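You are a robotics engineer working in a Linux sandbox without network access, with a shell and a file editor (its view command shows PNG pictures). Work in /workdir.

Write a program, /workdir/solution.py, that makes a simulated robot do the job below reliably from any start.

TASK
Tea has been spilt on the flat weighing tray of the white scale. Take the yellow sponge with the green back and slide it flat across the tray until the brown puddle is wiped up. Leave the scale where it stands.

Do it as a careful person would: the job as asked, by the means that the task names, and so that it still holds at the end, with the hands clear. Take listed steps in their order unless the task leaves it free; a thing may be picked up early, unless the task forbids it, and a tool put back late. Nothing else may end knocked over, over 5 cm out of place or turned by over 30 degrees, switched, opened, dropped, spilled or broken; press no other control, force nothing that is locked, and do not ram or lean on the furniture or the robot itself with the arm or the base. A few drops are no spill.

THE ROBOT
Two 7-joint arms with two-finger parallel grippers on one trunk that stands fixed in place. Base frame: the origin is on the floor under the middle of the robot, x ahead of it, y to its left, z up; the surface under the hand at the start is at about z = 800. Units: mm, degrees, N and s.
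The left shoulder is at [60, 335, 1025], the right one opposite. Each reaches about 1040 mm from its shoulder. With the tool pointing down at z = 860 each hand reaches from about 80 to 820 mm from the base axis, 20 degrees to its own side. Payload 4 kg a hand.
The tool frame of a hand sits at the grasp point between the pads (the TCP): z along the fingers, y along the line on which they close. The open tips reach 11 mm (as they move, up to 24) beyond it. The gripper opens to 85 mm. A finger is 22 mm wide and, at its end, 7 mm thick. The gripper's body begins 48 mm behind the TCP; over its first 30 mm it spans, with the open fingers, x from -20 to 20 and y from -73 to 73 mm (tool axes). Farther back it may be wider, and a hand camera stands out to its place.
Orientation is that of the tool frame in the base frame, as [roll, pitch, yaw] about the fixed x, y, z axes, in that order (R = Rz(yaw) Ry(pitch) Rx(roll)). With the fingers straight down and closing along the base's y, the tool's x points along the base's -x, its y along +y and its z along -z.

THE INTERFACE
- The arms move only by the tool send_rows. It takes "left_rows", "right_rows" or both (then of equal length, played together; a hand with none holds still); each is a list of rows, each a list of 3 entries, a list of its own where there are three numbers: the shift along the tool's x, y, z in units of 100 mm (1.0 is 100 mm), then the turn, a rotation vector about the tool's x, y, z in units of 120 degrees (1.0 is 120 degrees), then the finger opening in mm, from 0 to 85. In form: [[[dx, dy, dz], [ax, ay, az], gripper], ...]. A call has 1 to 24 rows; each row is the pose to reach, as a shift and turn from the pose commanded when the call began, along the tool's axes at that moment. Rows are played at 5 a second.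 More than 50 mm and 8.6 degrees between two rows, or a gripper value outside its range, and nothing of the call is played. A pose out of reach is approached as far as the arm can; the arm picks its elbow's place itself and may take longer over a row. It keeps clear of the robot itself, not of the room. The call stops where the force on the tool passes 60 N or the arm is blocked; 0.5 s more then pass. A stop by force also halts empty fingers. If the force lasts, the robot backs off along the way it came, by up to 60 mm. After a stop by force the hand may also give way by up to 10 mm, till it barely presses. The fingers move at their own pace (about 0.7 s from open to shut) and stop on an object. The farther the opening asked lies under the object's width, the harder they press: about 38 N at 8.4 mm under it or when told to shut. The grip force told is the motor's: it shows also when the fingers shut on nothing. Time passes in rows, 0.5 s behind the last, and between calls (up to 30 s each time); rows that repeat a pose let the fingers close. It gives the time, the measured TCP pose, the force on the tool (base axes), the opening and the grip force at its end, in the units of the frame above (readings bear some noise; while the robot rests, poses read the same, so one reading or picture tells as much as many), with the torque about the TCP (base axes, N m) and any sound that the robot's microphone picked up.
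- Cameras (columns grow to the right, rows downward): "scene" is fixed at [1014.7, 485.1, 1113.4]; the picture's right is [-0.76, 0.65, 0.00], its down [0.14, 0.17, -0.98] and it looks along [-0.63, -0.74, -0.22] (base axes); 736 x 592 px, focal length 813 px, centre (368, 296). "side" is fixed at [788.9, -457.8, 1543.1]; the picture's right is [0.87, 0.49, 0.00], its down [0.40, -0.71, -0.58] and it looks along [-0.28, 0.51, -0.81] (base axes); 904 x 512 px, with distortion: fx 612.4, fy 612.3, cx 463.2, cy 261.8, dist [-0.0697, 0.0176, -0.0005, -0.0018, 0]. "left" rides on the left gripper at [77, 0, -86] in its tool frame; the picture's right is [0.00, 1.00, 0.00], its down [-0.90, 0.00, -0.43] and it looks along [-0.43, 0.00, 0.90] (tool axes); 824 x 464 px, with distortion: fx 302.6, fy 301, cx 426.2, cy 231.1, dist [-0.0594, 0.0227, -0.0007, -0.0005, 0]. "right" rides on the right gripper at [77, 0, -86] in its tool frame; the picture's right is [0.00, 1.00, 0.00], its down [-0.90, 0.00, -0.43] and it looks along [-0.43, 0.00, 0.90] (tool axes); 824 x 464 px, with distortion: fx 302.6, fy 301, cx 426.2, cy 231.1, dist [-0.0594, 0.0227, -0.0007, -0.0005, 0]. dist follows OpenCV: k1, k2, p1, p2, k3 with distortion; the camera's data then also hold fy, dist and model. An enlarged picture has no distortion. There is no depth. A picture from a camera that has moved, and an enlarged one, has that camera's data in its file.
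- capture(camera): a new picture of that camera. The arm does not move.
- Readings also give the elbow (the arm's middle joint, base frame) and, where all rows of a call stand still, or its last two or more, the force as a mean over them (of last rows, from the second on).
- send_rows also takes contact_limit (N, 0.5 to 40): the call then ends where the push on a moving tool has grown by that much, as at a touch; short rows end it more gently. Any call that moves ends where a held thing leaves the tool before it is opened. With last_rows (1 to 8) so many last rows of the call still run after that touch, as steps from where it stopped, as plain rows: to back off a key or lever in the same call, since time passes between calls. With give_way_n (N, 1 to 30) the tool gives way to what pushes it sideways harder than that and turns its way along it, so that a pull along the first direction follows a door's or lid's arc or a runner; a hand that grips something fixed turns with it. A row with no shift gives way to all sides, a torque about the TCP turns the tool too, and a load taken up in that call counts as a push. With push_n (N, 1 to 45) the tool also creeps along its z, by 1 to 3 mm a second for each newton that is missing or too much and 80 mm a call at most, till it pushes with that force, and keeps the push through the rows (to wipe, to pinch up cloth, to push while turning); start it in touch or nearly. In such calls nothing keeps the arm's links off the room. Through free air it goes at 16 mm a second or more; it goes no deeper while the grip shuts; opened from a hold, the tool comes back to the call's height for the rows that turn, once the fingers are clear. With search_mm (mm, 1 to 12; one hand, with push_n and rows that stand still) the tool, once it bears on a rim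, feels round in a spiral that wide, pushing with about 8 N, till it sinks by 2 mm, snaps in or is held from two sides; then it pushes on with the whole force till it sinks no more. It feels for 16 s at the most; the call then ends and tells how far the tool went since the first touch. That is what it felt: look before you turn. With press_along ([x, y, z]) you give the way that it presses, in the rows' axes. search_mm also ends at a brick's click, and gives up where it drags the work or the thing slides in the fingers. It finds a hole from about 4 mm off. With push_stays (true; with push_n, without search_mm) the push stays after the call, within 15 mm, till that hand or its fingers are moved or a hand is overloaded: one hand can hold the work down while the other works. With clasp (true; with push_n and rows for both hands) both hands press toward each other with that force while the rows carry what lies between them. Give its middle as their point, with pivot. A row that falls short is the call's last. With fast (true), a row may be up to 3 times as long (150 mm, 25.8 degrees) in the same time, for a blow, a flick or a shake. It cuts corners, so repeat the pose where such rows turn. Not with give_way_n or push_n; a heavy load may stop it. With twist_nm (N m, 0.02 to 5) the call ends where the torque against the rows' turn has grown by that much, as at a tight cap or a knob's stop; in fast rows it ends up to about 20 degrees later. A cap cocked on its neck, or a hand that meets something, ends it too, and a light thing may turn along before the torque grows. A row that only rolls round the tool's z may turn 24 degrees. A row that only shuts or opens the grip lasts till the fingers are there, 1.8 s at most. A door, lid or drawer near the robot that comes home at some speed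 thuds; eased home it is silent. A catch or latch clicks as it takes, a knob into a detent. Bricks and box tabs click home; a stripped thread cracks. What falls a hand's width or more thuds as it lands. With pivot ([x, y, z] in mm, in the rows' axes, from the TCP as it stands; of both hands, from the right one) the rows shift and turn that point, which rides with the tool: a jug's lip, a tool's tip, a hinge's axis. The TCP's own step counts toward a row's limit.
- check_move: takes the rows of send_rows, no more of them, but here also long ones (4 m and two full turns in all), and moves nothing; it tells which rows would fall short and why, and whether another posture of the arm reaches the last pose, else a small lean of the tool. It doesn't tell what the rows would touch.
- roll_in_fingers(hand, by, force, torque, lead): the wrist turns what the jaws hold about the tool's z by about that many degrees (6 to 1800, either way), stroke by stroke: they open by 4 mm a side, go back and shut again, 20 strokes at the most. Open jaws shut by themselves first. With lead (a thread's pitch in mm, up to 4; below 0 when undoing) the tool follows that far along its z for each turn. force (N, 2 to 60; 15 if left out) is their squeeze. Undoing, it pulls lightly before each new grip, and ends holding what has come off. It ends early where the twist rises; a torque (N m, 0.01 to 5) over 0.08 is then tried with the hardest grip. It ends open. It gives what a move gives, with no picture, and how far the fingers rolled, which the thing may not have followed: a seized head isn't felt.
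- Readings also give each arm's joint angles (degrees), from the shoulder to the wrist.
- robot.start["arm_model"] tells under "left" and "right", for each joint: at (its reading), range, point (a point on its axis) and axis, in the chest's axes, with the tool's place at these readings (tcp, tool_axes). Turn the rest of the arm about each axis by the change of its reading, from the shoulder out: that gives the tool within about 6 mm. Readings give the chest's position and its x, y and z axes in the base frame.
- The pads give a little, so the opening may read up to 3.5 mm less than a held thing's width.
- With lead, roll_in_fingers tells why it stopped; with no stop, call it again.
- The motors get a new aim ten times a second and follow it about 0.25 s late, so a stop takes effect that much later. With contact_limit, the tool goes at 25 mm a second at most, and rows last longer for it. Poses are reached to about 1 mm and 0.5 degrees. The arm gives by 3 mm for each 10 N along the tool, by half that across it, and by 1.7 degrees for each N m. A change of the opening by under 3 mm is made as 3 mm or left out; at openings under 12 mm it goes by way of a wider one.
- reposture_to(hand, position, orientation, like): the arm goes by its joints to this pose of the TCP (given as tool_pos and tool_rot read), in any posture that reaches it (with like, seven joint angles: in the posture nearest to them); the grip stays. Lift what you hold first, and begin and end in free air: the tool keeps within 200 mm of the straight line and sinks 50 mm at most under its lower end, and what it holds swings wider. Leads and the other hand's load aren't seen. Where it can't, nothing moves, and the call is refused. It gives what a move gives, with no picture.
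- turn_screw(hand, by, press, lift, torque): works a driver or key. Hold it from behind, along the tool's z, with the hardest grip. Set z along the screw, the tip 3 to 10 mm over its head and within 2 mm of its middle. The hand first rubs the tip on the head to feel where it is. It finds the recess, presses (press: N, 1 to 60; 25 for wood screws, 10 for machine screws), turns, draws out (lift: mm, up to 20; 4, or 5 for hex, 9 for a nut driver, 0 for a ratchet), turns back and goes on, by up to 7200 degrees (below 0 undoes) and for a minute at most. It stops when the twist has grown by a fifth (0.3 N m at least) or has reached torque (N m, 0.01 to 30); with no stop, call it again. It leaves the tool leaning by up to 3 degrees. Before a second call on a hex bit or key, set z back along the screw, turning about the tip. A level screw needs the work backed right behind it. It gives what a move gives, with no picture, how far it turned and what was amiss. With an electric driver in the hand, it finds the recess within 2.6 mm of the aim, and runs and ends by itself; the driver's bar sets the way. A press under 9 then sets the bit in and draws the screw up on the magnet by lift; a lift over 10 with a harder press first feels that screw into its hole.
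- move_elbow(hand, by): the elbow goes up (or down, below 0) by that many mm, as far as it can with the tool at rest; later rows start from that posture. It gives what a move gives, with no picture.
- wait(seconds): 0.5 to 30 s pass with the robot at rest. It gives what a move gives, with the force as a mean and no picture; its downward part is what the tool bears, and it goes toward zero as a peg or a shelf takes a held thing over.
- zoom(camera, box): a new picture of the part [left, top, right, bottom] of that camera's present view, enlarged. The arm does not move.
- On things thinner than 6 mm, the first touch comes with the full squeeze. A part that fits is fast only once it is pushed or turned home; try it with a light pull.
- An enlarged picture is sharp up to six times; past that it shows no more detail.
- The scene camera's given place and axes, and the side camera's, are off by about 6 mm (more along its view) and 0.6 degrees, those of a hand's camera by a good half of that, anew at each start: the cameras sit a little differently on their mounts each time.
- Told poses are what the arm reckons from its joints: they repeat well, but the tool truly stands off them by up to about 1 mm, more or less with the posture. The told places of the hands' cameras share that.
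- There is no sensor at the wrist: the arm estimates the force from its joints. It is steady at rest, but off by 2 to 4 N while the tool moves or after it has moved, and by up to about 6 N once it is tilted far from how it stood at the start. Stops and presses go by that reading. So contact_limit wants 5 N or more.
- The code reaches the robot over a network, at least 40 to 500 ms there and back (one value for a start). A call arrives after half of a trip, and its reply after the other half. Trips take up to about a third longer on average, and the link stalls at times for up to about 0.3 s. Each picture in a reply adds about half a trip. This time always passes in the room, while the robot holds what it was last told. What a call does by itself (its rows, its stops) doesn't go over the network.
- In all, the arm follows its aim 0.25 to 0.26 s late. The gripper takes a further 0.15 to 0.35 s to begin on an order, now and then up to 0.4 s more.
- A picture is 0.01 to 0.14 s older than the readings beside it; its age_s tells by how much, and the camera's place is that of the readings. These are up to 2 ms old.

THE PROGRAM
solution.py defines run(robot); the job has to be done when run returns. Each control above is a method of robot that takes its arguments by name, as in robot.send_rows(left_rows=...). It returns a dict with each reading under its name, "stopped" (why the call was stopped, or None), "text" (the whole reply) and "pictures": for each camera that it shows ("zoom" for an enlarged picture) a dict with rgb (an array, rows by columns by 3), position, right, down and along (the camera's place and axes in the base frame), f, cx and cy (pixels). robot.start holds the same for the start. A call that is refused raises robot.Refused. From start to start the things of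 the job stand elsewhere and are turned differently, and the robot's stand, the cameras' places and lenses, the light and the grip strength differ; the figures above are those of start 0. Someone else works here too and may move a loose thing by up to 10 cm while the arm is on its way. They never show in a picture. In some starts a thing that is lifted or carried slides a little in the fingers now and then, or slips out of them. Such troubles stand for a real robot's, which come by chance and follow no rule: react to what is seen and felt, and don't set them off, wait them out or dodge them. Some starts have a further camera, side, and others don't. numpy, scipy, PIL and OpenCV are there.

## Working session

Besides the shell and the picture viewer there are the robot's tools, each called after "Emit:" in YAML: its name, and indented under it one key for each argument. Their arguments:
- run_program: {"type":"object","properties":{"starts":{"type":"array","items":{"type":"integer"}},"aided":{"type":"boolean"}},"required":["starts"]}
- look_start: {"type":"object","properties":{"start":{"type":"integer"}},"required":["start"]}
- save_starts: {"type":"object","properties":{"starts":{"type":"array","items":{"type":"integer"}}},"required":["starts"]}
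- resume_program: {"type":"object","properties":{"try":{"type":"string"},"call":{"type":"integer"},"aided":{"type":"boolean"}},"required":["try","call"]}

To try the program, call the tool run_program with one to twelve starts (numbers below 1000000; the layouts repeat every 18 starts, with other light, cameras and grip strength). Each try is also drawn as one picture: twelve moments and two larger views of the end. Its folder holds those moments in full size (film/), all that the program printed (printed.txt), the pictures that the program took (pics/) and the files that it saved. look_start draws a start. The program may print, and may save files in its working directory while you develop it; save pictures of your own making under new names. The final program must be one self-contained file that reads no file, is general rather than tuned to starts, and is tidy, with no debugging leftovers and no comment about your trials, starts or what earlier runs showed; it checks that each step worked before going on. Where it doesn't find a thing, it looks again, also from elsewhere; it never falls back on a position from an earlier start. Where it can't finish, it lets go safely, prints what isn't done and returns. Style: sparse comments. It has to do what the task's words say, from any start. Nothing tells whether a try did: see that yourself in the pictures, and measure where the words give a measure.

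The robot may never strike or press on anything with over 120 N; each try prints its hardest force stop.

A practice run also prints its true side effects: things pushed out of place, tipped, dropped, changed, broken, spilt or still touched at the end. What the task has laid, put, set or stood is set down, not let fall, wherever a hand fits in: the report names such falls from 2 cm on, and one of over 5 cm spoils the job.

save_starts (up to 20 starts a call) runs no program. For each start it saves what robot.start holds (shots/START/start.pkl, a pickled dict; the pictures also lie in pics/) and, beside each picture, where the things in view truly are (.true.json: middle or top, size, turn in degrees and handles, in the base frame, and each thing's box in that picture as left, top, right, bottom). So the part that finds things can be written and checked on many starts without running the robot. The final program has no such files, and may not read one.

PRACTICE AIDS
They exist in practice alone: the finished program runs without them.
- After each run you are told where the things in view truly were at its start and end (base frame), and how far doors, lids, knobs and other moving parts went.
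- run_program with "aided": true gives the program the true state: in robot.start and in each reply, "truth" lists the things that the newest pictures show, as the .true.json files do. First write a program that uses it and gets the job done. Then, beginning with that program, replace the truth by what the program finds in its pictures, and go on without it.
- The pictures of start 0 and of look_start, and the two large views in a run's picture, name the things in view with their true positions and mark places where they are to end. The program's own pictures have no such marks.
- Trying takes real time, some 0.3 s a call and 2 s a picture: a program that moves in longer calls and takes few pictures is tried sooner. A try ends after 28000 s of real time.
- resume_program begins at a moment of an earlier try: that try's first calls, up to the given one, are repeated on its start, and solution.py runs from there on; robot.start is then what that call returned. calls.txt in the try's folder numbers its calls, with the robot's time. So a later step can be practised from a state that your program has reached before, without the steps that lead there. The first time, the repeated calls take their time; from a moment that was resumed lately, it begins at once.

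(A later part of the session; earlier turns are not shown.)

Emit:
run_program:
  starts: [1,2,3,7,13,17]

```text
start 1: the program ran to its end; ended at 118 s after 69 calls; force stops 0; side effects: none; picture: runs/007_start1/film.png
truly, at the start (base frame, mm): sponge middle [453.0, 196.0, 816.0]; mailing box lid middle [656.0, -150.0, 842.0], turned to -0.0 degrees (shut 0.0, open 115.0); kraft mailing box middle [665.0, -150.0, 821.0], turned -90.0 degrees; bench scale tare button middle [644.0, -5.0, 819.0], slid to -0.0 (shut 0.0, open 2.0); whale-fall blue cord spool middle [703.0, 339.0, 922.0], turned -90.0 degrees; prussian blue cord spool middle [703.0, 368.0, 922.0], turned -90.0 degrees; jade blue cord spool middle [703.0, 309.0, 922.0], turned -90.0 degrees; iceland blue cord spool middle [703.0, 398.0, 922.0], turned -90.0 degrees; moonlight blue cord spool middle [732.0, 338.0, 956.0], turned -90.0 degrees; wave blue cord spool middle [732.0, 368.0, 956.0], turned -90.0 degrees; kraft sample tray middle [720.0, 330.0, 944.0], turned -90.0 degrees; sea blue cord spool middle [732.0, 397.0, 956.0], turned -90.0 degrees; red cord sample sachet middle [650.0, -315.0, 801.0], turned -86.0 degrees; wrapped dusky rose spool middle [650.0, 408.0, 815.0], turned -17.0 degrees; wrapped striped spool middle [657.0, 282.0, 813.0], turned -106.0 degrees; wrapped purple cone middle [688.0, 315.0, 815.0], turned -100.0 degrees
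truly, at the end (base frame, mm): sponge middle [452.0, 197.0, 816.0]; spray bottle trigger middle [488.0, -557.0, 1025.0], turned to -0.0 degrees (shut 0.0, open 20.0); spray bottle middle [520.0, -575.0, 935.0], turned -30.0 degrees; iceland blue cord spool middle [703.0, 398.0, 922.0], turned -90.0 degrees; prussian blue cord spool middle [703.0, 368.0, 922.0], turned -90.0 degrees; sea blue cord spool middle [732.0, 397.0, 956.0], turned -90.0 degrees; whale-fall blue cord spool middle [703.0, 339.0, 922.0], turned -90.0 degrees; wave blue cord spool middle [732.0, 368.0, 956.0], turned -90.0 degrees; moonlight blue cord spool middle [732.0, 338.0, 956.0], turned -90.0 degrees; jade blue cord spool middle [703.0, 309.0, 922.0], turned -90.0 degrees; kraft sample tray middle [720.0, 330.0, 944.0], turned -90.0 degrees; wrapped dusky rose spool middle [650.0, 408.0, 815.0], turned -17.0 degrees; green cord sample sachet middle [640.0, -395.0, 801.0], turned -96.0 degrees; yellow cord sample sachet middle [650.0, -475.0, 801.0], turned -81.0 degrees; red cord sample sachet middle [650.0, -315.0, 801.0], turned -86.0 degrees; wrapped lilac spool middle [627.0, 541.0, 814.0], turned 174.0 degrees
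truly, parts that move: mailing box lid turns from 0 (shut) to 115 (open) degrees: -0 at the start, -0 to -0 on the way, -0 at the end; bench scale tare button slides from 0 (shut) to 2 (open) mm: -0 at the start, -0 to -0 on the way, -0 at the end; printer power switch turns from -12 (shut) to 12 (open) degrees: -12 at the start, -12 to -12 on the way, -12 at the end; spray bottle trigger turns from 0 (shut) to 20 (open) degrees: -0 at the start, -0 to -0 on the way, -0 at the end
The tea is wiped up and the sponge is back in its place.

start 2: the program ran to its end; ended at 198 s after 119 calls; force stops 0; side effects: none; picture: runs/007_start2/film.png
truly, at the start (base frame, mm): sponge middle [430.0, 31.0, 816.0]; jade blue cord spool middle [753.0, 309.0, 922.0], turned -90.0 degrees; whale-fall blue cord spool middle [753.0, 339.0, 922.0], turned -90.0 degrees; prussian blue cord spool middle [753.0, 368.0, 922.0], turned -90.0 degrees; kraft sample tray middle [770.0, 330.0, 944.0], turned -90.0 degrees; moonlight blue cord spool middle [782.0, 338.0, 956.0], turned -90.0 degrees; wave blue cord spool middle [782.0, 368.0, 956.0], turned -90.0 degrees; iceland blue cord spool middle [753.0, 398.0, 922.0], turned -90.0 degrees; wrapped striped spool middle [707.0, 282.0, 813.0], turned -106.0 degrees; slate twin pack middle [720.0, 236.0, 814.0], turned -110.0 degrees; navy twin pack middle [712.0, 190.0, 814.0], turned -93.0 degrees; sea blue cord spool middle [782.0, 397.0, 956.0], turned -90.0 degrees; wrapped purple cone middle [738.0, 315.0, 815.0], turned -100.0 degrees; wrapped dusky rose spool middle [700.0, 408.0, 815.0], turned -17.0 degrees; mailing box lid middle [706.0, -150.0, 842.0], turned to -0.0 degrees (shut 0.0, open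 115.0); purple twin pack middle [753.0, 351.0, 814.0], turned -110.0 degrees
truly, at the end (base frame, mm): sponge middle [429.0, 33.0, 816.0]; spray bottle trigger middle [538.0, -557.0, 1025.0], turned to -0.0 degrees (shut 0.0, open 20.0); spray bottle middle [570.0, -575.0, 935.0], turned -30.0 degrees; iceland blue cord spool middle [753.0, 398.0, 922.0], turned -90.0 degrees; prussian blue cord spool middle [753.0, 368.0, 922.0], turned -90.0 degrees; whale-fall blue cord spool middle [753.0, 339.0, 922.0], turned -90.0 degrees; sea blue cord spool middle [782.0, 397.0, 956.0], turned -90.0 degrees; wave blue cord spool middle [782.0, 368.0, 956.0], turned -90.0 degrees; jade blue cord spool middle [753.0, 309.0, 922.0], turned -90.0 degrees; moonlight blue cord spool middle [782.0, 338.0, 956.0], turned -90.0 degrees; kraft sample tray middle [770.0, 330.0, 944.0], turned -90.0 degrees; green cord sample sachet middle [690.0, -395.0, 801.0], turned -96.0 degrees; wrapped dusky rose spool middle [700.0, 408.0, 815.0], turned -17.0 degrees; yellow cord sample sachet middle [700.0, -475.0, 801.0], turned -81.0 degrees; red cord sample sachet middle [700.0, -315.0, 801.0], turned -86.0 degrees; wrapped lilac spool middle [677.0, 541.0, 814.0], turned 174.0 degrees
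truly, parts that move: mailing box lid turns from 0 (shut) to 115 (open) degrees: -0 at the start, -0 to -0 on the way, -0 at the end; bench scale tare button slides from 0 (shut) to 2 (open) mm: -0 at the start, -0 to -0 on the way, -0 at the end; spray bottle trigger turns from 0 (shut) to 20 (open) degrees: -0 at the start, -0 to -0 on the way, -0 at the end; sealer arm turns from 0 (shut) to 24 (open) degrees: -0 at the start, -0 to -0 on the way, -0 at the end; printer power switch turns from -12 (shut) to 12 (open) degrees: -12 at the start, -12 to -12 on the way, -12 at the end; print button slides from 0 (shut) to 2 (open) mm: -0 at the start, -0 to -0 on the way, -0 at the end
The tea is wiped up and the sponge is back in its place.

start 3: the program ran to its end; ended at 135 s after 71 calls; force stops 0; side effects: none; picture: runs/007_start3/film.png
truly, at the start (base frame, mm): sponge middle [439.0, -52.0, 816.0]; jade blue cord spool middle [703.0, 309.0, 922.0], turned -90.0 degrees; navy twin pack middle [662.0, 190.0, 814.0], turned -93.0 degrees; kraft sample tray middle [720.0, 330.0, 944.0], turned -90.0 degrees; slate twin pack middle [670.0, 236.0, 814.0], turned -110.0 degrees; mailing box lid middle [656.0, -150.0, 842.0], turned to -0.0 degrees (shut 0.0, open 115.0); wrapped striped spool middle [657.0, 282.0, 813.0], turned -106.0 degrees; red cord sample sachet middle [650.0, -315.0, 801.0], turned -86.0 degrees; spray bottle trigger middle [488.0, -557.0, 1025.0], turned to -0.0 degrees (shut 0.0, open 20.0); wave blue cord spool middle [732.0, 368.0, 956.0], turned -90.0 degrees; wrapped purple cone middle [688.0, 315.0, 815.0], turned -100.0 degrees; iceland blue cord spool middle [703.0, 398.0, 922.0], turned -90.0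 degrees; kraft mailing box middle [665.0, -150.0, 821.0], turned -90.0 degrees; bench scale tare button middle [644.0, -5.0, 819.0], slid to -0.0 (shut 0.0, open 2.0); green cord sample sachet middle [640.0, -395.0, 801.0], turned -96.0 degrees; sea blue cord spool middle [732.0, 397.0, 956.0], turned -90.0 degrees
truly, at the end (base frame, mm): sponge middle [439.0, -51.0, 816.0]; spray bottle trigger middle [488.0, -557.0, 1025.0], turned to -0.0 degrees (shut 0.0, open 20.0); spray bottle middle [520.0, -575.0, 935.0], turned -30.0 degrees; kraft sample tray middle [720.0, 330.0, 944.0], turned -90.0 degrees; wrapped dusky rose spool middle [650.0, 408.0, 815.0], turned -17.0 degrees; green cord sample sachet middle [640.0, -395.0, 801.0], turned -96.0 degrees; yellow cord sample sachet middle [650.0, -475.0, 801.0], turned -81.0 degrees; red cord sample sachet middle [650.0, -315.0, 801.0], turned -86.0 degrees; wrapped lilac spool middle [627.0, 541.0, 814.0], turned 174.0 degrees; wrapped purple cone middle [688.0, 315.0, 815.0], turned -100.0 degrees; wrapped plum spool middle [696.0, 396.0, 815.0], turned -111.0 degrees; wrapped striped spool middle [657.0, 282.0, 813.0], turned -106.0 degrees; purple twin pack middle [703.0, 351.0, 814.0], turned -110.0 degrees; clear pack of orange cord middle [687.0, 514.0, 815.0], turned -90.0 degrees; wrapped coral spool middle [638.0, 586.0, 814.0], turned 72.0 degrees; slate twin pack middle [670.0, 236.0, 814.0], turned -110.0 degrees
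truly, parts that move: mailing box lid turns from 0 (shut) to 115 (open) degrees: -0 at the start, -0 to -0 on the way, -0 at the end; spray bottle trigger turns from 0 (shut) to 20 (open) degrees: -0 at the start, -0 to -0 on the way, -0 at the end; bench scale tare button slides from 0 (shut) to 2 (open) mm: -0 at the start, -0 to -0 on the way, -0 at the end; sealer arm turns from 0 (shut) to 24 (open) degrees: -0 at the start, -0 to -0 on the way, -0 at the end; sealer timer dial turns from -90 (shut) to 90 (open) degrees: -90 at the start, -90 to -90 on the way, -90 at the end; printer power switch turns from -12 (shut) to 12 (open) degrees: -12 at the start, -12 to -12 on the way, -12 at the end; print button slides from 0 (shut) to 2 (open) mm: -0 at the start, -0 to -0 on the way, -0 at the end; printer lid turns from 0 (shut) to 105 (open) degrees: -0 at the start, -0 to -0 on the way, -0 at the end
The tea is wiped up and the sponge is back in its place.

start 7: the program ran to its end; ended at 138 s after 71 calls; force stops 0; side effects: none; picture: runs/007_start7/film.png
truly, at the start (base frame, mm): sponge middle [536.0, 99.0, 816.0]; mailing box lid middle [756.0, -150.0, 842.0], turned to -0.0 degrees (shut 0.0, open 115.0); bench scale tare button middle [744.0, -5.0, 819.0], slid to -0.0 (shut 0.0, open 2.0); kraft mailing box middle [765.0, -150.0, 821.0], turned -90.0 degrees; red cord sample sachet middle [750.0, -315.0, 801.0], turned -86.0 degrees; jade blue cord spool middle [803.0, 309.0, 922.0], turned -90.0 degrees; whale-fall blue cord spool middle [803.0, 339.0, 922.0], turned -90.0 degrees; navy twin pack middle [762.0, 190.0, 814.0], turned -93.0 degrees
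truly, at the end (base frame, mm): sponge middle [534.0, 96.0, 816.0]; spray bottle trigger middle [588.0, -557.0, 1025.0], turned to -0.0 degrees (shut 0.0, open 20.0); spray bottle middle [620.0, -575.0, 935.0], turned -30.0 degrees; iceland blue cord spool middle [803.0, 398.0, 922.0], turned -90.0 degrees; prussian blue cord spool middle [803.0, 368.0, 922.0], turned -90.0 degrees; whale-fall blue cord spool middle [803.0, 339.0, 922.0], turned -90.0 degrees; jade blue cord spool middle [803.0, 309.0, 922.0], turned -90.0 degrees; sea blue cord spool middle [832.0, 397.0, 956.0], turned -90.0 degrees; wave blue cord spool middle [832.0, 368.0, 956.0], turned -90.0 degrees; green cord sample sachet middle [740.0, -395.0, 801.0], turned -96.0 degrees; kraft sample tray middle [820.0, 330.0, 944.0], turned -90.0 degrees; wrapped dusky rose spool middle [750.0, 408.0, 815.0], turned -17.0 degrees; yellow cord sample sachet middle [750.0, -475.0, 801.0], turned -81.0 degrees; wrapped lilac spool middle [727.0, 541.0, 814.0], turned 174.0 degrees; red cord sample sachet middle [750.0, -315.0, 801.0], turned -86.0 degrees; wrapped striped spool middle [757.0, 282.0, 813.0], turned -106.0 degrees
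truly, parts that move: mailing box lid turns from 0 (shut) to 115 (open) degrees: -0 at the start, -0 to -0 on the way, -0 at the end; bench scale tare button slides from 0 (shut) to 2 (open) mm: -0 at the start, -0 to -0 on the way, -0 at the end; spray bottle trigger turns from 0 (shut) to 20 (open) degrees: -0 at the start, -0 to -0 on the way, -0 at the end; printer power switch turns from -12 (shut) to 12 (open) degrees: -12 at the start, -12 to -12 on the way, -12 at the end; print button slides from 0 (shut) to 2 (open) mm: -0 at the start, -0 to -0 on the way, -0 at the end
The tea is wiped up and the sponge is back in its place.

start 13: the program ran to its end; ended at 112 s after 69 calls; force stops 0; side effects: none; picture: runs/007_start13/film.png
truly, at the start (base frame, mm): sponge middle [570.0, -193.0, 816.0]; spray bottle trigger middle [538.0, -657.0, 1025.0], turned to -0.0 degrees (shut 0.0, open 20.0); jade blue cord spool middle [753.0, 209.0, 922.0], turned -90.0 degrees; mailing box lid middle [706.0, -250.0, 842.0], turned to -0.0 degrees (shut 0.0, open 115.0); whale-fall blue cord spool middle [753.0, 239.0, 922.0], turned -90.0 degrees; red cord sample sachet middle [700.0, -415.0, 801.0], turned -86.0 degrees; prussian blue cord spool middle [753.0, 268.0, 922.0], turned -90.0 degrees; kraft sample tray middle [770.0, 230.0, 944.0], turned -90.0 degrees; moonlight blue cord spool middle [782.0, 238.0, 956.0], turned -90.0 degrees; wrapped striped spool middle [707.0, 182.0, 813.0], turned -106.0 degrees; kraft mailing box middle [715.0, -250.0, 821.0], turned -90.0 degrees; wave blue cord spool middle [782.0, 268.0, 956.0], turned -90.0 degrees; iceland blue cord spool middle [753.0, 298.0, 922.0], turned -90.0 degrees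; navy twin pack middle [712.0, 90.0, 814.0], turned -93.0 degrees; slate twin pack middle [720.0, 136.0, 814.0], turned -110.0 degrees; green cord sample sachet middle [690.0, -495.0, 801.0], turned -96.0 degrees
truly, at the end (base frame, mm): sponge middle [570.0, -193.0, 816.0]; spray bottle trigger middle [538.0, -657.0, 1025.0], turned to -0.0 degrees (shut 0.0, open 20.0); iceland blue cord spool middle [753.0, 298.0, 922.0], turned -90.0 degrees; wrapped lilac spool middle [677.0, 441.0, 814.0], turned 174.0 degrees; sea blue cord spool middle [782.0, 297.0, 956.0], turned -90.0 degrees; prussian blue cord spool middle [753.0, 268.0, 922.0], turned -90.0 degrees; wave blue cord spool middle [782.0, 268.0, 956.0], turned -90.0 degrees; red cord sample sachet middle [700.0, -415.0, 801.0], turned -86.0 degrees; wrapped coral spool middle [688.0, 486.0, 814.0], turned 72.0 degrees; spray bottle middle [570.0, -675.0, 935.0], turned -30.0 degrees; whale-fall blue cord spool middle [753.0, 239.0, 922.0], turned -90.0 degrees; green cord sample sachet middle [690.0, -495.0, 801.0], turned -96.0 degrees; wrapped dusky rose spool middle [700.0, 308.0, 815.0], turned -17.0 degrees; mailing box lid middle [706.0, -250.0, 842.0], turned to -0.0 degrees (shut 0.0, open 115.0); moonlight blue cord spool middle [782.0, 238.0, 956.0], turned -90.0 degrees; kraft sample tray middle [770.0, 230.0, 944.0], turned -90.0 degrees
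truly, parts that move: spray bottle trigger turns from 0 (shut) to 20 (open) degrees: -0 at the start, -0 to -0 on the way, -0 at the end; mailing box lid turns from 0 (shut) to 115 (open) degrees: -0 at the start, -0 to -0 on the way, -0 at the end; bench scale tare button slides from 0 (shut) to 2 (open) mm: -0 at the start, -0 to -0 on the way, -0 at the end; printer power switch turns from -12 (shut) to 12 (open) degrees: -12 at the start, -12 to -12 on the way, -12 at the end; print button slides from 0 (shut) to 2 (open) mm: -0 at the start, -0 to -0 on the way, -0 at the end; printer lid turns from 0 (shut) to 105 (open) degrees: -0 at the start, -0 to -0 on the way, -0 at the end
The tea is wiped up and the sponge is back in its place.

start 17: the program ran to its end; ended at 184 s after 120 calls; force stops 0; side effects: none; picture: runs/007_start17/film.png
truly, at the start (base frame, mm): sponge middle [421.0, -108.0, 816.0]; navy twin pack middle [712.0, 140.0, 814.0], turned -93.0 degrees; jade blue cord spool middle [753.0, 259.0, 922.0], turned -90.0 degrees; slate twin pack middle [720.0, 186.0, 814.0], turned -110.0 degrees; wrapped striped spool middle [707.0, 232.0, 813.0], turned -106.0 degrees; whale-fall blue cord spool middle [753.0, 289.0, 922.0], turned -90.0 degrees; kraft sample tray middle [770.0, 280.0, 944.0], turned -90.0 degrees; prussian blue cord spool middle [753.0, 318.0, 922.0], turned -90.0 degrees; moonlight blue cord spool middle [782.0, 288.0, 956.0], turned -90.0 degrees; bench scale tare button middle [694.0, -55.0, 819.0], slid to -0.0 (shut 0.0, open 2.0); mailing box lid middle [706.0, -200.0, 842.0], turned to -0.0 degrees (shut 0.0, open 115.0); wrapped purple cone middle [738.0, 265.0, 815.0], turned -100.0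 degrees; wave blue cord spool middle [782.0, 318.0, 956.0], turned -90.0 degrees; iceland blue cord spool middle [753.0, 348.0, 922.0], turned -90.0 degrees; wrapped dusky rose spool middle [700.0, 358.0, 815.0], turned -17.0 degrees; sea blue cord spool middle [782.0, 347.0, 956.0], turned -90.0 degrees
truly, at the end (base frame, mm): sponge middle [421.0, -104.0, 816.0]; spray bottle trigger middle [538.0, -607.0, 1025.0], turned to -0.0 degrees (shut 0.0, open 20.0); spray bottle middle [570.0, -625.0, 935.0], turned -30.0 degrees; iceland blue cord spool middle [753.0, 348.0, 922.0], turned -90.0 degrees; prussian blue cord spool middle [753.0, 318.0, 922.0], turned -90.0 degrees; sea blue cord spool middle [782.0, 347.0, 956.0], turned -90.0 degrees; whale-fall blue cord spool middle [753.0, 289.0, 922.0], turned -90.0 degrees; wave blue cord spool middle [782.0, 318.0, 956.0], turned -90.0 degrees; moonlight blue cord spool middle [782.0, 288.0, 956.0], turned -90.0 degrees; jade blue cord spool middle [753.0, 259.0, 922.0], turned -90.0 degrees; kraft sample tray middle [770.0, 280.0, 944.0], turned -90.0 degrees; wrapped lilac spool middle [677.0, 491.0, 814.0], turned 174.0 degrees; wrapped dusky rose spool middle [700.0, 358.0, 815.0], turned -17.0 degrees; green cord sample sachet middle [690.0, -445.0, 801.0], turned -96.0 degrees; red cord sample sachet middle [700.0, -365.0, 801.0], turned -86.0 degrees; wrapped coral spool middle [688.0, 536.0, 814.0], turned 72.0 degrees
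truly, parts that move: bench scale tare button slides from 0 (shut) to 2 (open) mm: -0 at the start, -0 to -0 on the way, -0 at the end; mailing box lid turns from 0 (shut) to 115 (open) degrees: -0 at the start, -0 to -0 on the way, -0 at the end; spray bottle trigger turns from 0 (shut) to 20 (open) degrees: -0 at the start, -0 to -0 on the way, -0 at the end; printer power switch turns from -12 (shut) to 12 (open) degrees: -12 at the start, -12 to -12 on the way, -12 at the end; print button slides from 0 (shut) to 2 (open) mm: -0 at the start, -0 to -0 on the way, -0 at the end; printer lid turns from 0 (shut) to 105 (open) degrees: -0 at the start, -0 to -0 on the way, -0 at the end
The tea is wiped up and the sponge is back in its place.
```

```bash
cd /workdir && ls && wc -l core.py devlog.py solution.py && cat core.py
```

```text
check_pics.py
core.py
devlog.py
lib_exp.py
pics
runs
shots
solution.py
start0
stats.py
tools.py
viz
  631 core.py
   31 devlog.py
  662 solution.py
 1324 total
"""Wipe the tea off the scale's tray with the sponge, then put the sponge back.

The tray lies beyond the reach of an upright hand, so the sponge is gripped with
the hand leaning along the sponge's length and the hand camera on top.
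"""
from dataclasses import dataclass, field
from typing import NamedTuple

import cv2
import numpy as np
from scipy.ndimage import binary_fill_holes
from scipy.spatial.transform import Rotation

TABLE_Z = 800.0
SPONGE_LENGTH, SPONGE_WIDTH, SPONGE_HEIGHT = 92.5, 63.0, 32.0
TRAY_LENGTH, TRAY_WIDTH = 220.0, 170.0
TRAY_Z = TABLE_Z + 18.0

SIDE = {"left": 1, "right": -1}
SHOULDER = np.array([60.0, 335.0, 1025.0])
WRIST_TO_TCP = 310.0
READY_JOINTS = [-25, 22, -30, 80, 10, 85, -5]
OPEN, PINCH = 80.0, 45.0

CARRY_HEIGHT = 35.0
WIPE_SKEW = 18.0
WIPE_FORCE = 5.0
MAX_ROUNDS = 12


class Retry(Exception):
    """A step did not work; let go, look again and start it anew."""


class GiveUp(Exception):
    """The job cannot be finished."""


# ---------------------------------------------------------------- geometry

def unit(heading):
    return np.array([np.cos(np.radians(heading)), np.sin(np.radians(heading))])


def wrap(angle, period=360.0):
    return (angle + period / 2) % period - period / 2


class Pose(NamedTuple):
    """TCP position; the fingers lean from straight down toward the heading."""
    x: float
    y: float
    z: float
    heading: float
    lean: float

    @property
    def position(self):
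        return np.array(self[:3])

    @property
    def axes(self):
        turn = Rotation.from_euler("ZYX", [self.heading, -self.lean, 180], degrees=True)
        return turn.as_matrix()

    def shifted(self, ahead=0.0, up=0.0):
        dx, dy = ahead * unit(self.heading)
        return self._replace(x=self.x + dx, y=self.y + dy, z=self.z + up)


@dataclass
class Rect:
    """A level rectangle; its angle is that of the long side."""
    centre: np.ndarray
    angle: float
    length: float
    width: float
    z: float

    @property
    def axes(self):
        return np.array([unit(self.angle), unit(self.angle + 90)])

    def to_local(self, points):
        return (np.asarray(points) - self.centre) @ self.axes.T

    def to_base(self, points):
        return self.centre + np.asarray(points) @ self.axes

    def covers(self, point, margin=0.0):
        half = np.array([self.length, self.width]) / 2
        return bool(np.all(np.abs(self.to_local(point)) < half + margin))

    def matches(self, other, distance, turn):
        return (np.linalg.norm(self.centre - other.centre) < distance
                and abs(wrap(self.angle - other.angle, 180)) < turn)


@dataclass
class Tray(Rect):
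    """The scale's top, with points of its tea and buttons in its own axes."""
    tea: list = field(default_factory=list)
    buttons: list = field(default_factory=list)


def holding_pose(centre, heading, lean, floor):
    """Where the hand is when it holds the sponge flat on a floor at that height."""
    sin, cos = np.sin(np.radians(lean)), np.cos(np.radians(lean))
    lowest_finger_corner = 20 * cos + 11 * sin
    return Pose(*centre, floor + 6 + lowest_finger_corner, heading, lean).shifted(ahead=-7 * sin)


# ------------------------------------------------------------------ vision

def on_plane(picture, pixels, z):
    f, fy = picture["f"], picture.get("fy", picture["f"])
    matrix = np.array([[f, 0, picture["cx"]], [0, fy, picture["cy"]], [0, 0, 1]], float)
    distortion = np.array(picture.get("dist", np.zeros(5)), float)
    pixels = np.asarray(pixels, float).reshape(-1, 1, 2)
    flat = cv2.undistortPoints(pixels, matrix, distortion).reshape(-1, 2)
    rays = flat @ np.array([picture["right"], picture["down"]]) + picture["along"]
    origin = np.asarray(picture["position"])
    reach = (z - origin[2]) / np.minimum(rays[:, 2], -0.02)
    return (origin[:2] + rays[:, :2] * reach[:, None]).astype(np.float32)


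def colours(picture):
    """Brightness, warmth and greenness, each relative to the picture's light parts."""
    rgb = cv2.GaussianBlur(picture["rgb"].astype(np.float32), (0, 0), 0.9) + 4
    red, green, blue = np.log(rgb).transpose(2, 0, 1)
    light = green >= np.percentile(green, 60)
    warmth, greenness = red - blue, green - red
    return (np.exp(green - np.median(green[light])),
            warmth - np.median(warmth[light]),
            greenness - np.median(greenness[light]))


def outlines(mask, min_pixels, min_width=3):
    disc = cv2.getStructuringElement(cv2.MORPH_ELLIPSE, (min_width, min_width))
    mask = cv2.morphologyEx(mask.astype(np.uint8), cv2.MORPH_OPEN, disc)
    found, _ = cv2.findContours(mask, cv2.RETR_EXTERNAL, cv2.CHAIN_APPROX_NONE)
    return [c for c in found if cv2.contourArea(c) >= min_pixels]


def filled(outline, shape):
    return cv2.fillPoly(np.zeros(shape, np.uint8), [outline], 1)


def fit_rect(picture, outline, z):
    """The rectangle round an outline at height z, and the share of it that its hull fills."""
    hull = cv2.convexHull(on_plane(picture, outline, z))
    centre, (length, width), angle = cv2.minAreaRect(hull)
    if width > length:
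        length, width, angle = width, length, angle + 90
    rect = Rect(np.array(centre), wrap(angle, 180), length, width, z)
    return rect, cv2.contourArea(hull) / max(length * width, 1.0)


def green_outlines(picture):
    brightness, warmth, greenness = colours(picture)
    return outlines((greenness > 0.22) & (greenness + warmth > -0.2) & (brightness > 0.07), 120)


def see_sponge(picture, floor=TABLE_Z):
    """The sponge's green back, if it lies on a floor at about that height."""
    best, best_error = None, 0.25
    for outline in green_outlines(picture):
        rect, fill = fit_rect(picture, outline, floor + SPONGE_HEIGHT)
        error = max(abs(rect.length / SPONGE_LENGTH - 1), abs(rect.width / SPONGE_WIDTH - 1))
        if fill > 0.8 and error < best_error:
            best, best_error = rect, error
    return best


def height_by_size(picture, sponge):
    """The height of the floor under the sponge, from how large it appears."""
    scale = (sponge.length / SPONGE_LENGTH + sponge.width / SPONGE_WIDTH) / 2
    camera_z = picture["position"][2]
    return camera_z - (camera_z - sponge.z) / scale - SPONGE_HEIGHT


def held_sponge_mask(picture):
    """The green patch that lies between the fingers."""
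    shape = picture["rgb"].shape[:2]
    between_fingers = (float(picture["cx"]), float(picture["cy"]) + 50)
    for outline in green_outlines(picture):
        if cv2.pointPolygonTest(outline, between_fingers, True) > -15:
            return filled(outline, shape)
    return np.zeros(shape, np.uint8)


def see_tray(picture, tolerance=0.12):
    brightness, warmth, _ = colours(picture)
    best, best_error = None, tolerance
    lit = brightness > 0.55
    for limit in np.arange(np.percentile(warmth[lit], 1), 0.25, 0.03):
        for outline in outlines(binary_fill_holes(lit & (warmth < limit)), 2000, min_width=19):
            rect, fill = fit_rect(picture, outline, TRAY_Z)
            error = max(abs(rect.length / TRAY_LENGTH - 1), abs(rect.width / TRAY_WIDTH - 1))
            error += max(0.0, 0.98 - fill)
            if error < best_error:
                best, best_error = (rect, outline), error
    if best is None:
        return None

    rect, outline = best
    tray = Tray(**vars(rect))
    inside = cv2.erode(filled(cv2.convexHull(outline), lit.shape), np.ones((7, 7), np.uint8)) > 0
    if held_sponge_mask(picture).any():
        inside &= cv2.dilate(held_sponge_mask(picture), np.ones((41, 41), np.uint8)) == 0
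    if not inside.any():
        return None
    white = np.median(brightness[inside])
    brown = warmth > np.median(warmth[inside]) + 0.1
    for patch in outlines(inside & brown & (brightness > 0.35 * white), 4):
        tray.tea.extend(tray.to_local(on_plane(picture, patch, TRAY_Z)))
    for patch in outlines(inside & (brightness < 0.68 * white), 30):
        spot, _ = fit_rect(picture, patch, TRAY_Z)
        if 15 < spot.width and spot.length < min(30, 1.3 * spot.width):
            tray.buttons.append(tray.to_local(spot.centre))
    return tray


# ------------------------------------------------------------------ motion

class Arm:
    def __init__(self, robot, hand):
        self.robot, self.hand, self.side = robot, hand, SIDE[hand]
        self.shoulder = SHOULDER * [1, self.side, 1]
        self.reply = robot.start
        self.opening = OPEN
        self.grip = None
        self.adopt_measured_pose()

    def reading(self, name):
        return np.array(self.reply[f"{self.hand}_{name}"], float)

    def measured_axes(self):
        return Rotation.from_euler("xyz", self.reading("tool_rot"), degrees=True).as_matrix()

    def adopt_measured_pose(self):
        _, pitch, yaw = self.reading("tool_rot")
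        self.pose = Pose(*self.reading("tool_pos"), yaw, -pitch)
        self.axes = self.measured_axes()

    def off_course(self, distance, angle):
        turn = Rotation.from_matrix(self.axes.T @ self.measured_axes()).magnitude()
        return (np.linalg.norm(self.reading("tool_pos") - self.pose.position) > distance
                or np.degrees(turn) > angle)

    def bearing(self, point):
        dx, dy = point - self.shoulder[:2]
        return np.degrees(np.arctan2(dy, dx))

    def look(self):
        return self.robot.capture(camera=self.hand)["pictures"][self.hand]

    def rows(self, poses):
        rows = []
        for pose in poses:
            shift = self.axes.T @ (pose.position - self.pose.position)
            turn = Rotation.from_matrix(self.axes.T @ pose.axes).as_rotvec(degrees=True)
            rows.append([(shift / 100).tolist(), (turn / 120).tolist(), self.opening])
        return {f"{self.hand}_rows": rows}

    def can_reach(self, poses):
        return "fall short" not in self.robot.check_move(**self.rows(poses))["text"]

    def play(self, poses, **limits):
        """Plays one call; returns whether it ran to its end."""
        self.reply = self.robot.send_rows(**self.rows(poses), **limits)
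        self.pose, self.axes = poses[-1], poses[-1].axes
        arrived = not self.reply["stopped"] and not self.off_course(18, 4)
        if not arrived:
            self.adopt_measured_pose()
        if self.grip and self.reading("grip_force") < 1.5:
            self.grip = None
            raise Retry("the sponge slipped out of the fingers")
        return arrived

    def try_move(self, goal, speed=200.0, **limits):
        start, change = np.array(self.pose), np.subtract(goal, self.pose)
        turn_step = min(7.5, speed / 20)
        count = 1 + int(max(np.linalg.norm(change[:3]) / (speed / 5),
                            np.linalg.norm(change[3:]) / turn_step))
        poses = [Pose(*(start + change * k / count)) for k in range(1, count + 1)]
        return all(self.play(poses[k:k + 24], **limits) for k in range(0, count, 24))

    def move(self, goal, speed=200.0, **limits):
        if not self.try_move(goal, speed, **limits):
            raise Retry(f"the {self.hand} hand did not arrive ({self.reply['stopped']})")

    def rise_to(self, z):
        if self.pose.z < z - 1:
            self.move(self.pose._replace(z=z), speed=120)

    def travel(self, goal):
        """Moves the empty hand high over the bench."""
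        if not np.allclose(self.pose, goal, atol=4):
            self.rise_to(1000)
            self.move(goal)
            if self.off_course(2.5, 0.8):
                self.adopt_measured_pose()

    def set_fingers(self, opening):
        self.opening = opening
        self.play([self.pose] * 5)

    def upward_force(self):
        self.reply = self.robot.wait(seconds=0.5)
        return self.reading("contact_force")[2]

    def unwind(self):
        """Goes, high above the bench, to a posture with every joint far from its ends."""
        self.rise_to(1150)
        self.reply = self.robot.reposture_to(
            hand=self.hand, position=[500, 400 * self.side, 1150],
            orientation=[180, 0, 0], like=READY_JOINTS)
        self.adopt_measured_pose()

    def park(self):
        joints = self.reading("joint angles")
        if joints[1] < 0 or np.abs(joints[::2]).max() > 165:
            self.unwind()
        self.travel(Pose(500, 400 * self.side, 1080, 0, 0))


# --------------------------------------------------------------------- job

class Job:
    def __init__(self, robot):
        self.robot = robot
        self.arms = {hand: Arm(robot, hand) for hand in SIDE}
        self.tray = None
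        self.home = None
        self.wiped = False
        self.clean = False
        self.seat = None

    def run(self):
        for arm in self.arms.values():
            arm.unwind()
        trouble = "it took too many rounds"
        for _ in range(MAX_ROUNDS):
            try:
                if self.next_step():
                    self.park()
                    return
            except (Retry, self.robot.Refused) as error:
                trouble = str(error)
                print(f"Trying again: {trouble}.")
                self.let_go()
        raise GiveUp(trouble)

    def next_step(self):
        """Looks at the bench and does what is due; returns True once nothing is."""
        self.survey()
        sponge = self.find_sponge()
        if self.clean:
            if sponge.matches(self.home, 15, 12):
                return True
            self.relocate(sponge, self.home.centre, self.home.angle)
            return False
        plan = self.plan_wiping_grip(sponge)
        if plan:
            arm, grip = plan
            self.pick(arm, grip, sponge)
            self.wipe(arm)
            self.put_down(arm, arm.grip)
        else:
            side = 1 if self.tray.centre[1] > 0 else -1
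            self.relocate(sponge, self.staging_point(), self.tray.angle - side * WIPE_SKEW)
        return False

    def park(self, but=None):
        for arm in self.arms.values():
            if arm is not but:
                arm.park()

    def look_from(self, hand, pose):
        arm = self.arms[hand]
        self.park(but=arm)
        arm.travel(pose)
        return arm.look()

    # -- finding things

    def survey(self):
        views = [("right", Pose(560, 0, 1030, 0, 42)), ("right", Pose(560, -170, 1050, 25, 48)),
                 ("left", Pose(520, 90, 1060, -12, 50)), ("right", Pose(640, -60, 1080, 10, 40))]
        for hand, pose in views:
            tray = see_tray(self.look_from(hand, pose))
            if tray and (tray.tea or self.wiped):
                self.tray, self.clean = tray, not tray.tea
                print("dbg tray", tray.centre.round(), round(tray.angle, 1), round(tray.length), round(tray.width), len(tray.tea), np.round(tray.buttons).tolist())
                return
        raise GiveUp("no scale with tea on it was found")

    def find_sponge(self):
        for arm in sorted(self.arms.values(), key=lambda arm: arm.pose.z):
            sponge = see_sponge(arm.look())
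            if sponge:
                return sponge
        for y, lean in ((-150, 0), (150, 0), (-330, 0), (330, 0), (-200, 35), (150, 35)):
            hand = "left" if y > 0 else "right"
            sponge = see_sponge(self.look_from(hand, Pose(510, y, 1070, 0, lean)))
            if sponge:
                return sponge
        raise GiveUp("the sponge was not found")

    # -- planning

    def staging_point(self):
        return self.tray.to_base([-self.tray.length / 2 - 105, 0])

    def floor_under(self, point):
        return TRAY_Z if self.tray.covers(point, margin=10) else TABLE_Z

    def grips(self, sponge, lean):
        """The comfortable ways to take the sponge with this lean, easiest first."""
        options = []
        for arm in self.arms.values():
            bearing = arm.bearing(sponge.centre)
            twist = wrap(sponge.angle - bearing, 180)
            grip = holding_pose(sponge.centre, bearing + twist, lean, self.floor_under(sponge.centre))
            wrist = grip.position - WRIST_TO_TCP * grip.axes[:, 2]
            stretch = np.linalg.norm(wrist - arm.shoulder)
            in_open_space = wrist[0] > 230 and abs(wrist[1]) < 380 and abs(grip.heading) < 95
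            if lean == 0 and stretch < 715:
                options.append((abs(stretch - 450), arm, grip))
            elif lean > 0 and 320 < stretch < 715 and abs(twist) < 70 and in_open_space:
                options.append((abs(twist), arm, grip))
        return [option[1:] for option in sorted(options, key=lambda option: option[0])]

    def plan_wiping_grip(self, sponge):
        # A leaning hand lies low, so it has to stay on the free bench before the scale.
        depth = self.tray.to_local(sponge.centre)[0]
        across = abs(np.sin(np.radians(sponge.angle - self.tray.angle)))
        if depth + max(45, 70 * across) > -self.tray.length / 2 - 12:
            return None
        for lean in (40, 46):
            for arm, grip in self.grips(sponge, lean):
                self.park(but=arm)
                heading = self.wipe_heading(arm)
                beyond = [self.tray.to_base(point + [20, 0]) for point in self.wipe_path()[-2:]]
                route = [holding_pose(point, heading, lean, TRAY_Z)
                         for point in [self.staging_point(), *beyond]]
                if arm.can_reach([grip.shifted(up=150), grip, *route]):
                    return arm, grip
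        return None

    def wipe_heading(self, arm):
        return self.tray.angle - arm.side * WIPE_SKEW

    def wipe_path(self):
        """A zigzag of the sponge's centre from side to side of the tray, clear of the buttons."""
        tea = np.array(self.tray.tea)
        edge = self.tray.width / 2 - SPONGE_WIDTH / 2
        low, high = -self.tray.length / 2 + 45, self.tray.length / 2 - 45
        side = -1 if sum(across for _, across in self.tray.buttons) > 0 else 1
        for along, _ in self.tray.buttons:
            if along < 0:
                low = max(low, along + 72)
            else:
                high = min(high, along - 72)
        middle = (tea[:, 0].min() + tea[:, 0].max()) / 2
        spread = max(10.0, np.ptp(tea[:, 0]) / 2 - 22)
        lanes = np.linspace(middle - spread, middle + spread, 2 + int(spread / 10))
        lanes = np.clip(lanes, low, high)
        path = [(max(lanes[0] - 30, -self.tray.length / 2 + 55), side * edge)]
        for lane in lanes:
            path += [(lane, side * edge), (lane, -side * edge)]
            side = -side

    # -- handling the sponge

    def aim(self, arm, grip, expected):
        """Measures the sponge from close above; returns it with the grip that suits it."""
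        picture = arm.look()
        sponge, floor = see_sponge(picture, self.floor_under(expected.centre)), TABLE_Z
        if sponge and self.tray.covers(sponge.centre, margin=SPONGE_LENGTH / 2):
            floor = np.clip(height_by_size(picture, sponge), self.floor_under(sponge.centre), TRAY_Z + 2)
            sponge = see_sponge(picture, floor)
        if sponge is None or not sponge.matches(expected, 30, 15):
            raise Retry("the sponge is no longer where it was")
        heading = grip.heading + wrap(sponge.angle - grip.heading, 180)
        return sponge, holding_pose(sponge.centre, heading, grip.lean, floor)

    def pick(self, arm, grip, sponge):
        self.park(but=arm)
        arm.travel(grip.shifted(ahead=-20, up=170))
        for height in (100, 55):
            arm.move(grip.shifted(ahead=-20, up=height), speed=120)
            sponge, grip = self.aim(arm, grip, sponge)
        arm.move(grip.shifted(up=38), speed=100)
        arm.move(grip, speed=50, contact_limit=7)
        self.aim(arm, grip, sponge)
        arm.set_fingers(PINCH)
        picture = arm.look()
        held = see_sponge(picture, sponge.z - SPONGE_HEIGHT)
        print("dbg held", held and (held.centre - sponge.centre).round(1), held and round(held.angle - sponge.angle, 1))
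        if arm.reading("grip_force") < 2 or held is None or not held.matches(sponge, 13, 15):
            raise Retry("the fingers did not close on the sponge's middle")
        arm.grip, self.seat = grip, held_sponge_mask(picture)
        self.home = self.home or sponge
        arm.move(grip._replace(z=max(grip.z + 15, self.carry_z(grip.lean))), speed=60)
        self.check_seat(arm.look())

    def carry_z(self, lean):
        return holding_pose((0, 0), 0, lean, TABLE_Z + CARRY_HEIGHT).z

    def check_seat(self, picture):
        now = held_sponge_mask(picture)
        overlap = (now & self.seat).sum() / (now | self.seat).sum()
        print("seat", round(overlap, 3))
        if overlap < 0.7:
            raise Retry("the sponge has shifted in the fingers")

    def carry(self, arm, goal):
        """Carries the sponge low to a point above the goal, turning only over free bench."""
        z = max(arm.pose.z, self.carry_z(goal.lean))
        limit = self.tray.to_local(self.staging_point())[0]

        def drawn_back(pose):
            along, across = self.tray.to_local(pose[:2])
            x, y = self.tray.to_base([min(along, limit), across])
            return pose._replace(x=x, y=y, z=z)

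        arm.rise_to(z)
        for pose in (drawn_back(arm.pose), drawn_back(goal), goal._replace(z=z)):
            if np.abs(np.subtract(pose, arm.pose)).max() > 0.5:
                arm.move(pose, speed=100)

    def put_down(self, arm, goal):
        self.carry(arm, goal)
        arm.try_move(goal, speed=40, contact_limit=7)
        self.release(arm)

    def release(self, arm):
        arm.grip = None
        arm.set_fingers(OPEN)
        arm.rise_to(arm.pose.z + 60)

    def relocate(self, sponge, centre, angle):
        for lean in (0, 20, 40, 50):
            for arm, grip in self.grips(sponge, lean):
                heading = arm.bearing(centre) + wrap(angle - arm.bearing(centre), 180)
                goal = holding_pose(centre, heading, lean, TABLE_Z)
                self.park(but=arm)
                if arm.can_reach([grip.shifted(up=150), grip, goal]):
                    self.pick(arm, grip, sponge)
                    self.put_down(arm, goal)
                    return
        raise GiveUp("no hand can move the sponge from where it lies")

    def let_go(self):
        """Sets a held sponge down before the scale and leaves both hands open and raised."""
        for arm in self.arms.values():
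            if arm.grip:
                heading = self.wipe_heading(arm) if arm.grip.lean else arm.pose.heading
                try:
                    self.put_down(arm, holding_pose(self.staging_point(), heading, arm.grip.lean, TABLE_Z))
                except Retry as error:
                    print(f"While setting the sponge down: {error}.")
            if arm.opening != OPEN:
                self.release(arm)

    # -- wiping

    def wipe(self, arm):
        path = [holding_pose(self.tray.to_base(point), self.wipe_heading(arm), arm.grip.lean, TRAY_Z)
                for point in self.wipe_path()]
        before_scale = holding_pose(self.tray.to_base([-self.tray.length / 2 - 48, 0]),
                                    self.tray.angle, arm.grip.lean, TABLE_Z + CARRY_HEIGHT)
        self.carry(arm, before_scale)
        self.tea_in_sight(arm)
        for _ in range(2):
            arm.move(path[0]._replace(z=before_scale.z), speed=80)
            self.press(arm, path[0])
            for pose in path[1:] + path[-2:0:-1]:
                arm.move(pose._replace(z=arm.pose.z), speed=45)
                self.wiped = True
            arm.rise_to(before_scale.z)
            arm.move(before_scale, speed=80)
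            if not self.tea_in_sight(arm):
                return

    def tea_in_sight(self, arm):
        """Tips the hand up to look over the sponge; also checks the scale's place and the grip."""
        level = arm.pose
        for up in (6, 35):
            arm.move(level._replace(lean=51).shifted(up=up), speed=80)
            picture = arm.look()
            tray = see_tray(picture, tolerance=0.22)
            if tray:
                break
        arm.move(level, speed=80)
        self.check_seat(picture)
        print("dbg low", tray and ((tray.centre - self.tray.centre).round(), round(tray.angle - self.tray.angle, 1), round(tray.length), round(tray.width), len(tray.tea)))
        if tray is None or not tray.matches(self.tray, 25, 8):
            raise Retry("the scale is not seen where it was")
        return bool(tray.tea)

    def press(self, arm, touch):
        """Lowers the sponge in small steps until it bears on the tray."""
        arm.move(touch.shifted(up=12), speed=40)
        free = arm.upward_force()
        for depth in range(-6, 11, 2):
            arm.move(touch.shifted(up=-depth), speed=25)
            push = arm.upward_force() - free
            give = arm.reading("tool_pos")[2] - arm.pose.z
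            if push > WIPE_FORCE and give > 3:
                return
        if push < 2 and give < 2:
            raise Retry("the sponge does not bear on the tray")


def run(robot):
    job = Job(robot)
    try:
        job.run()
        print("The tea is wiped up and the sponge is back in its place.")
    except (GiveUp, Retry, robot.Refused) as error:
        left_undone = "the sponge is not put back" if job.clean else "the tea is not wiped up"
        print(f"Not done: {left_undone} ({error}).")
        try:
            job.let_go()
            job.park()
        except (Retry, robot.Refused) as error:
            print(f"The hands could not be cleared ({error}).")
```

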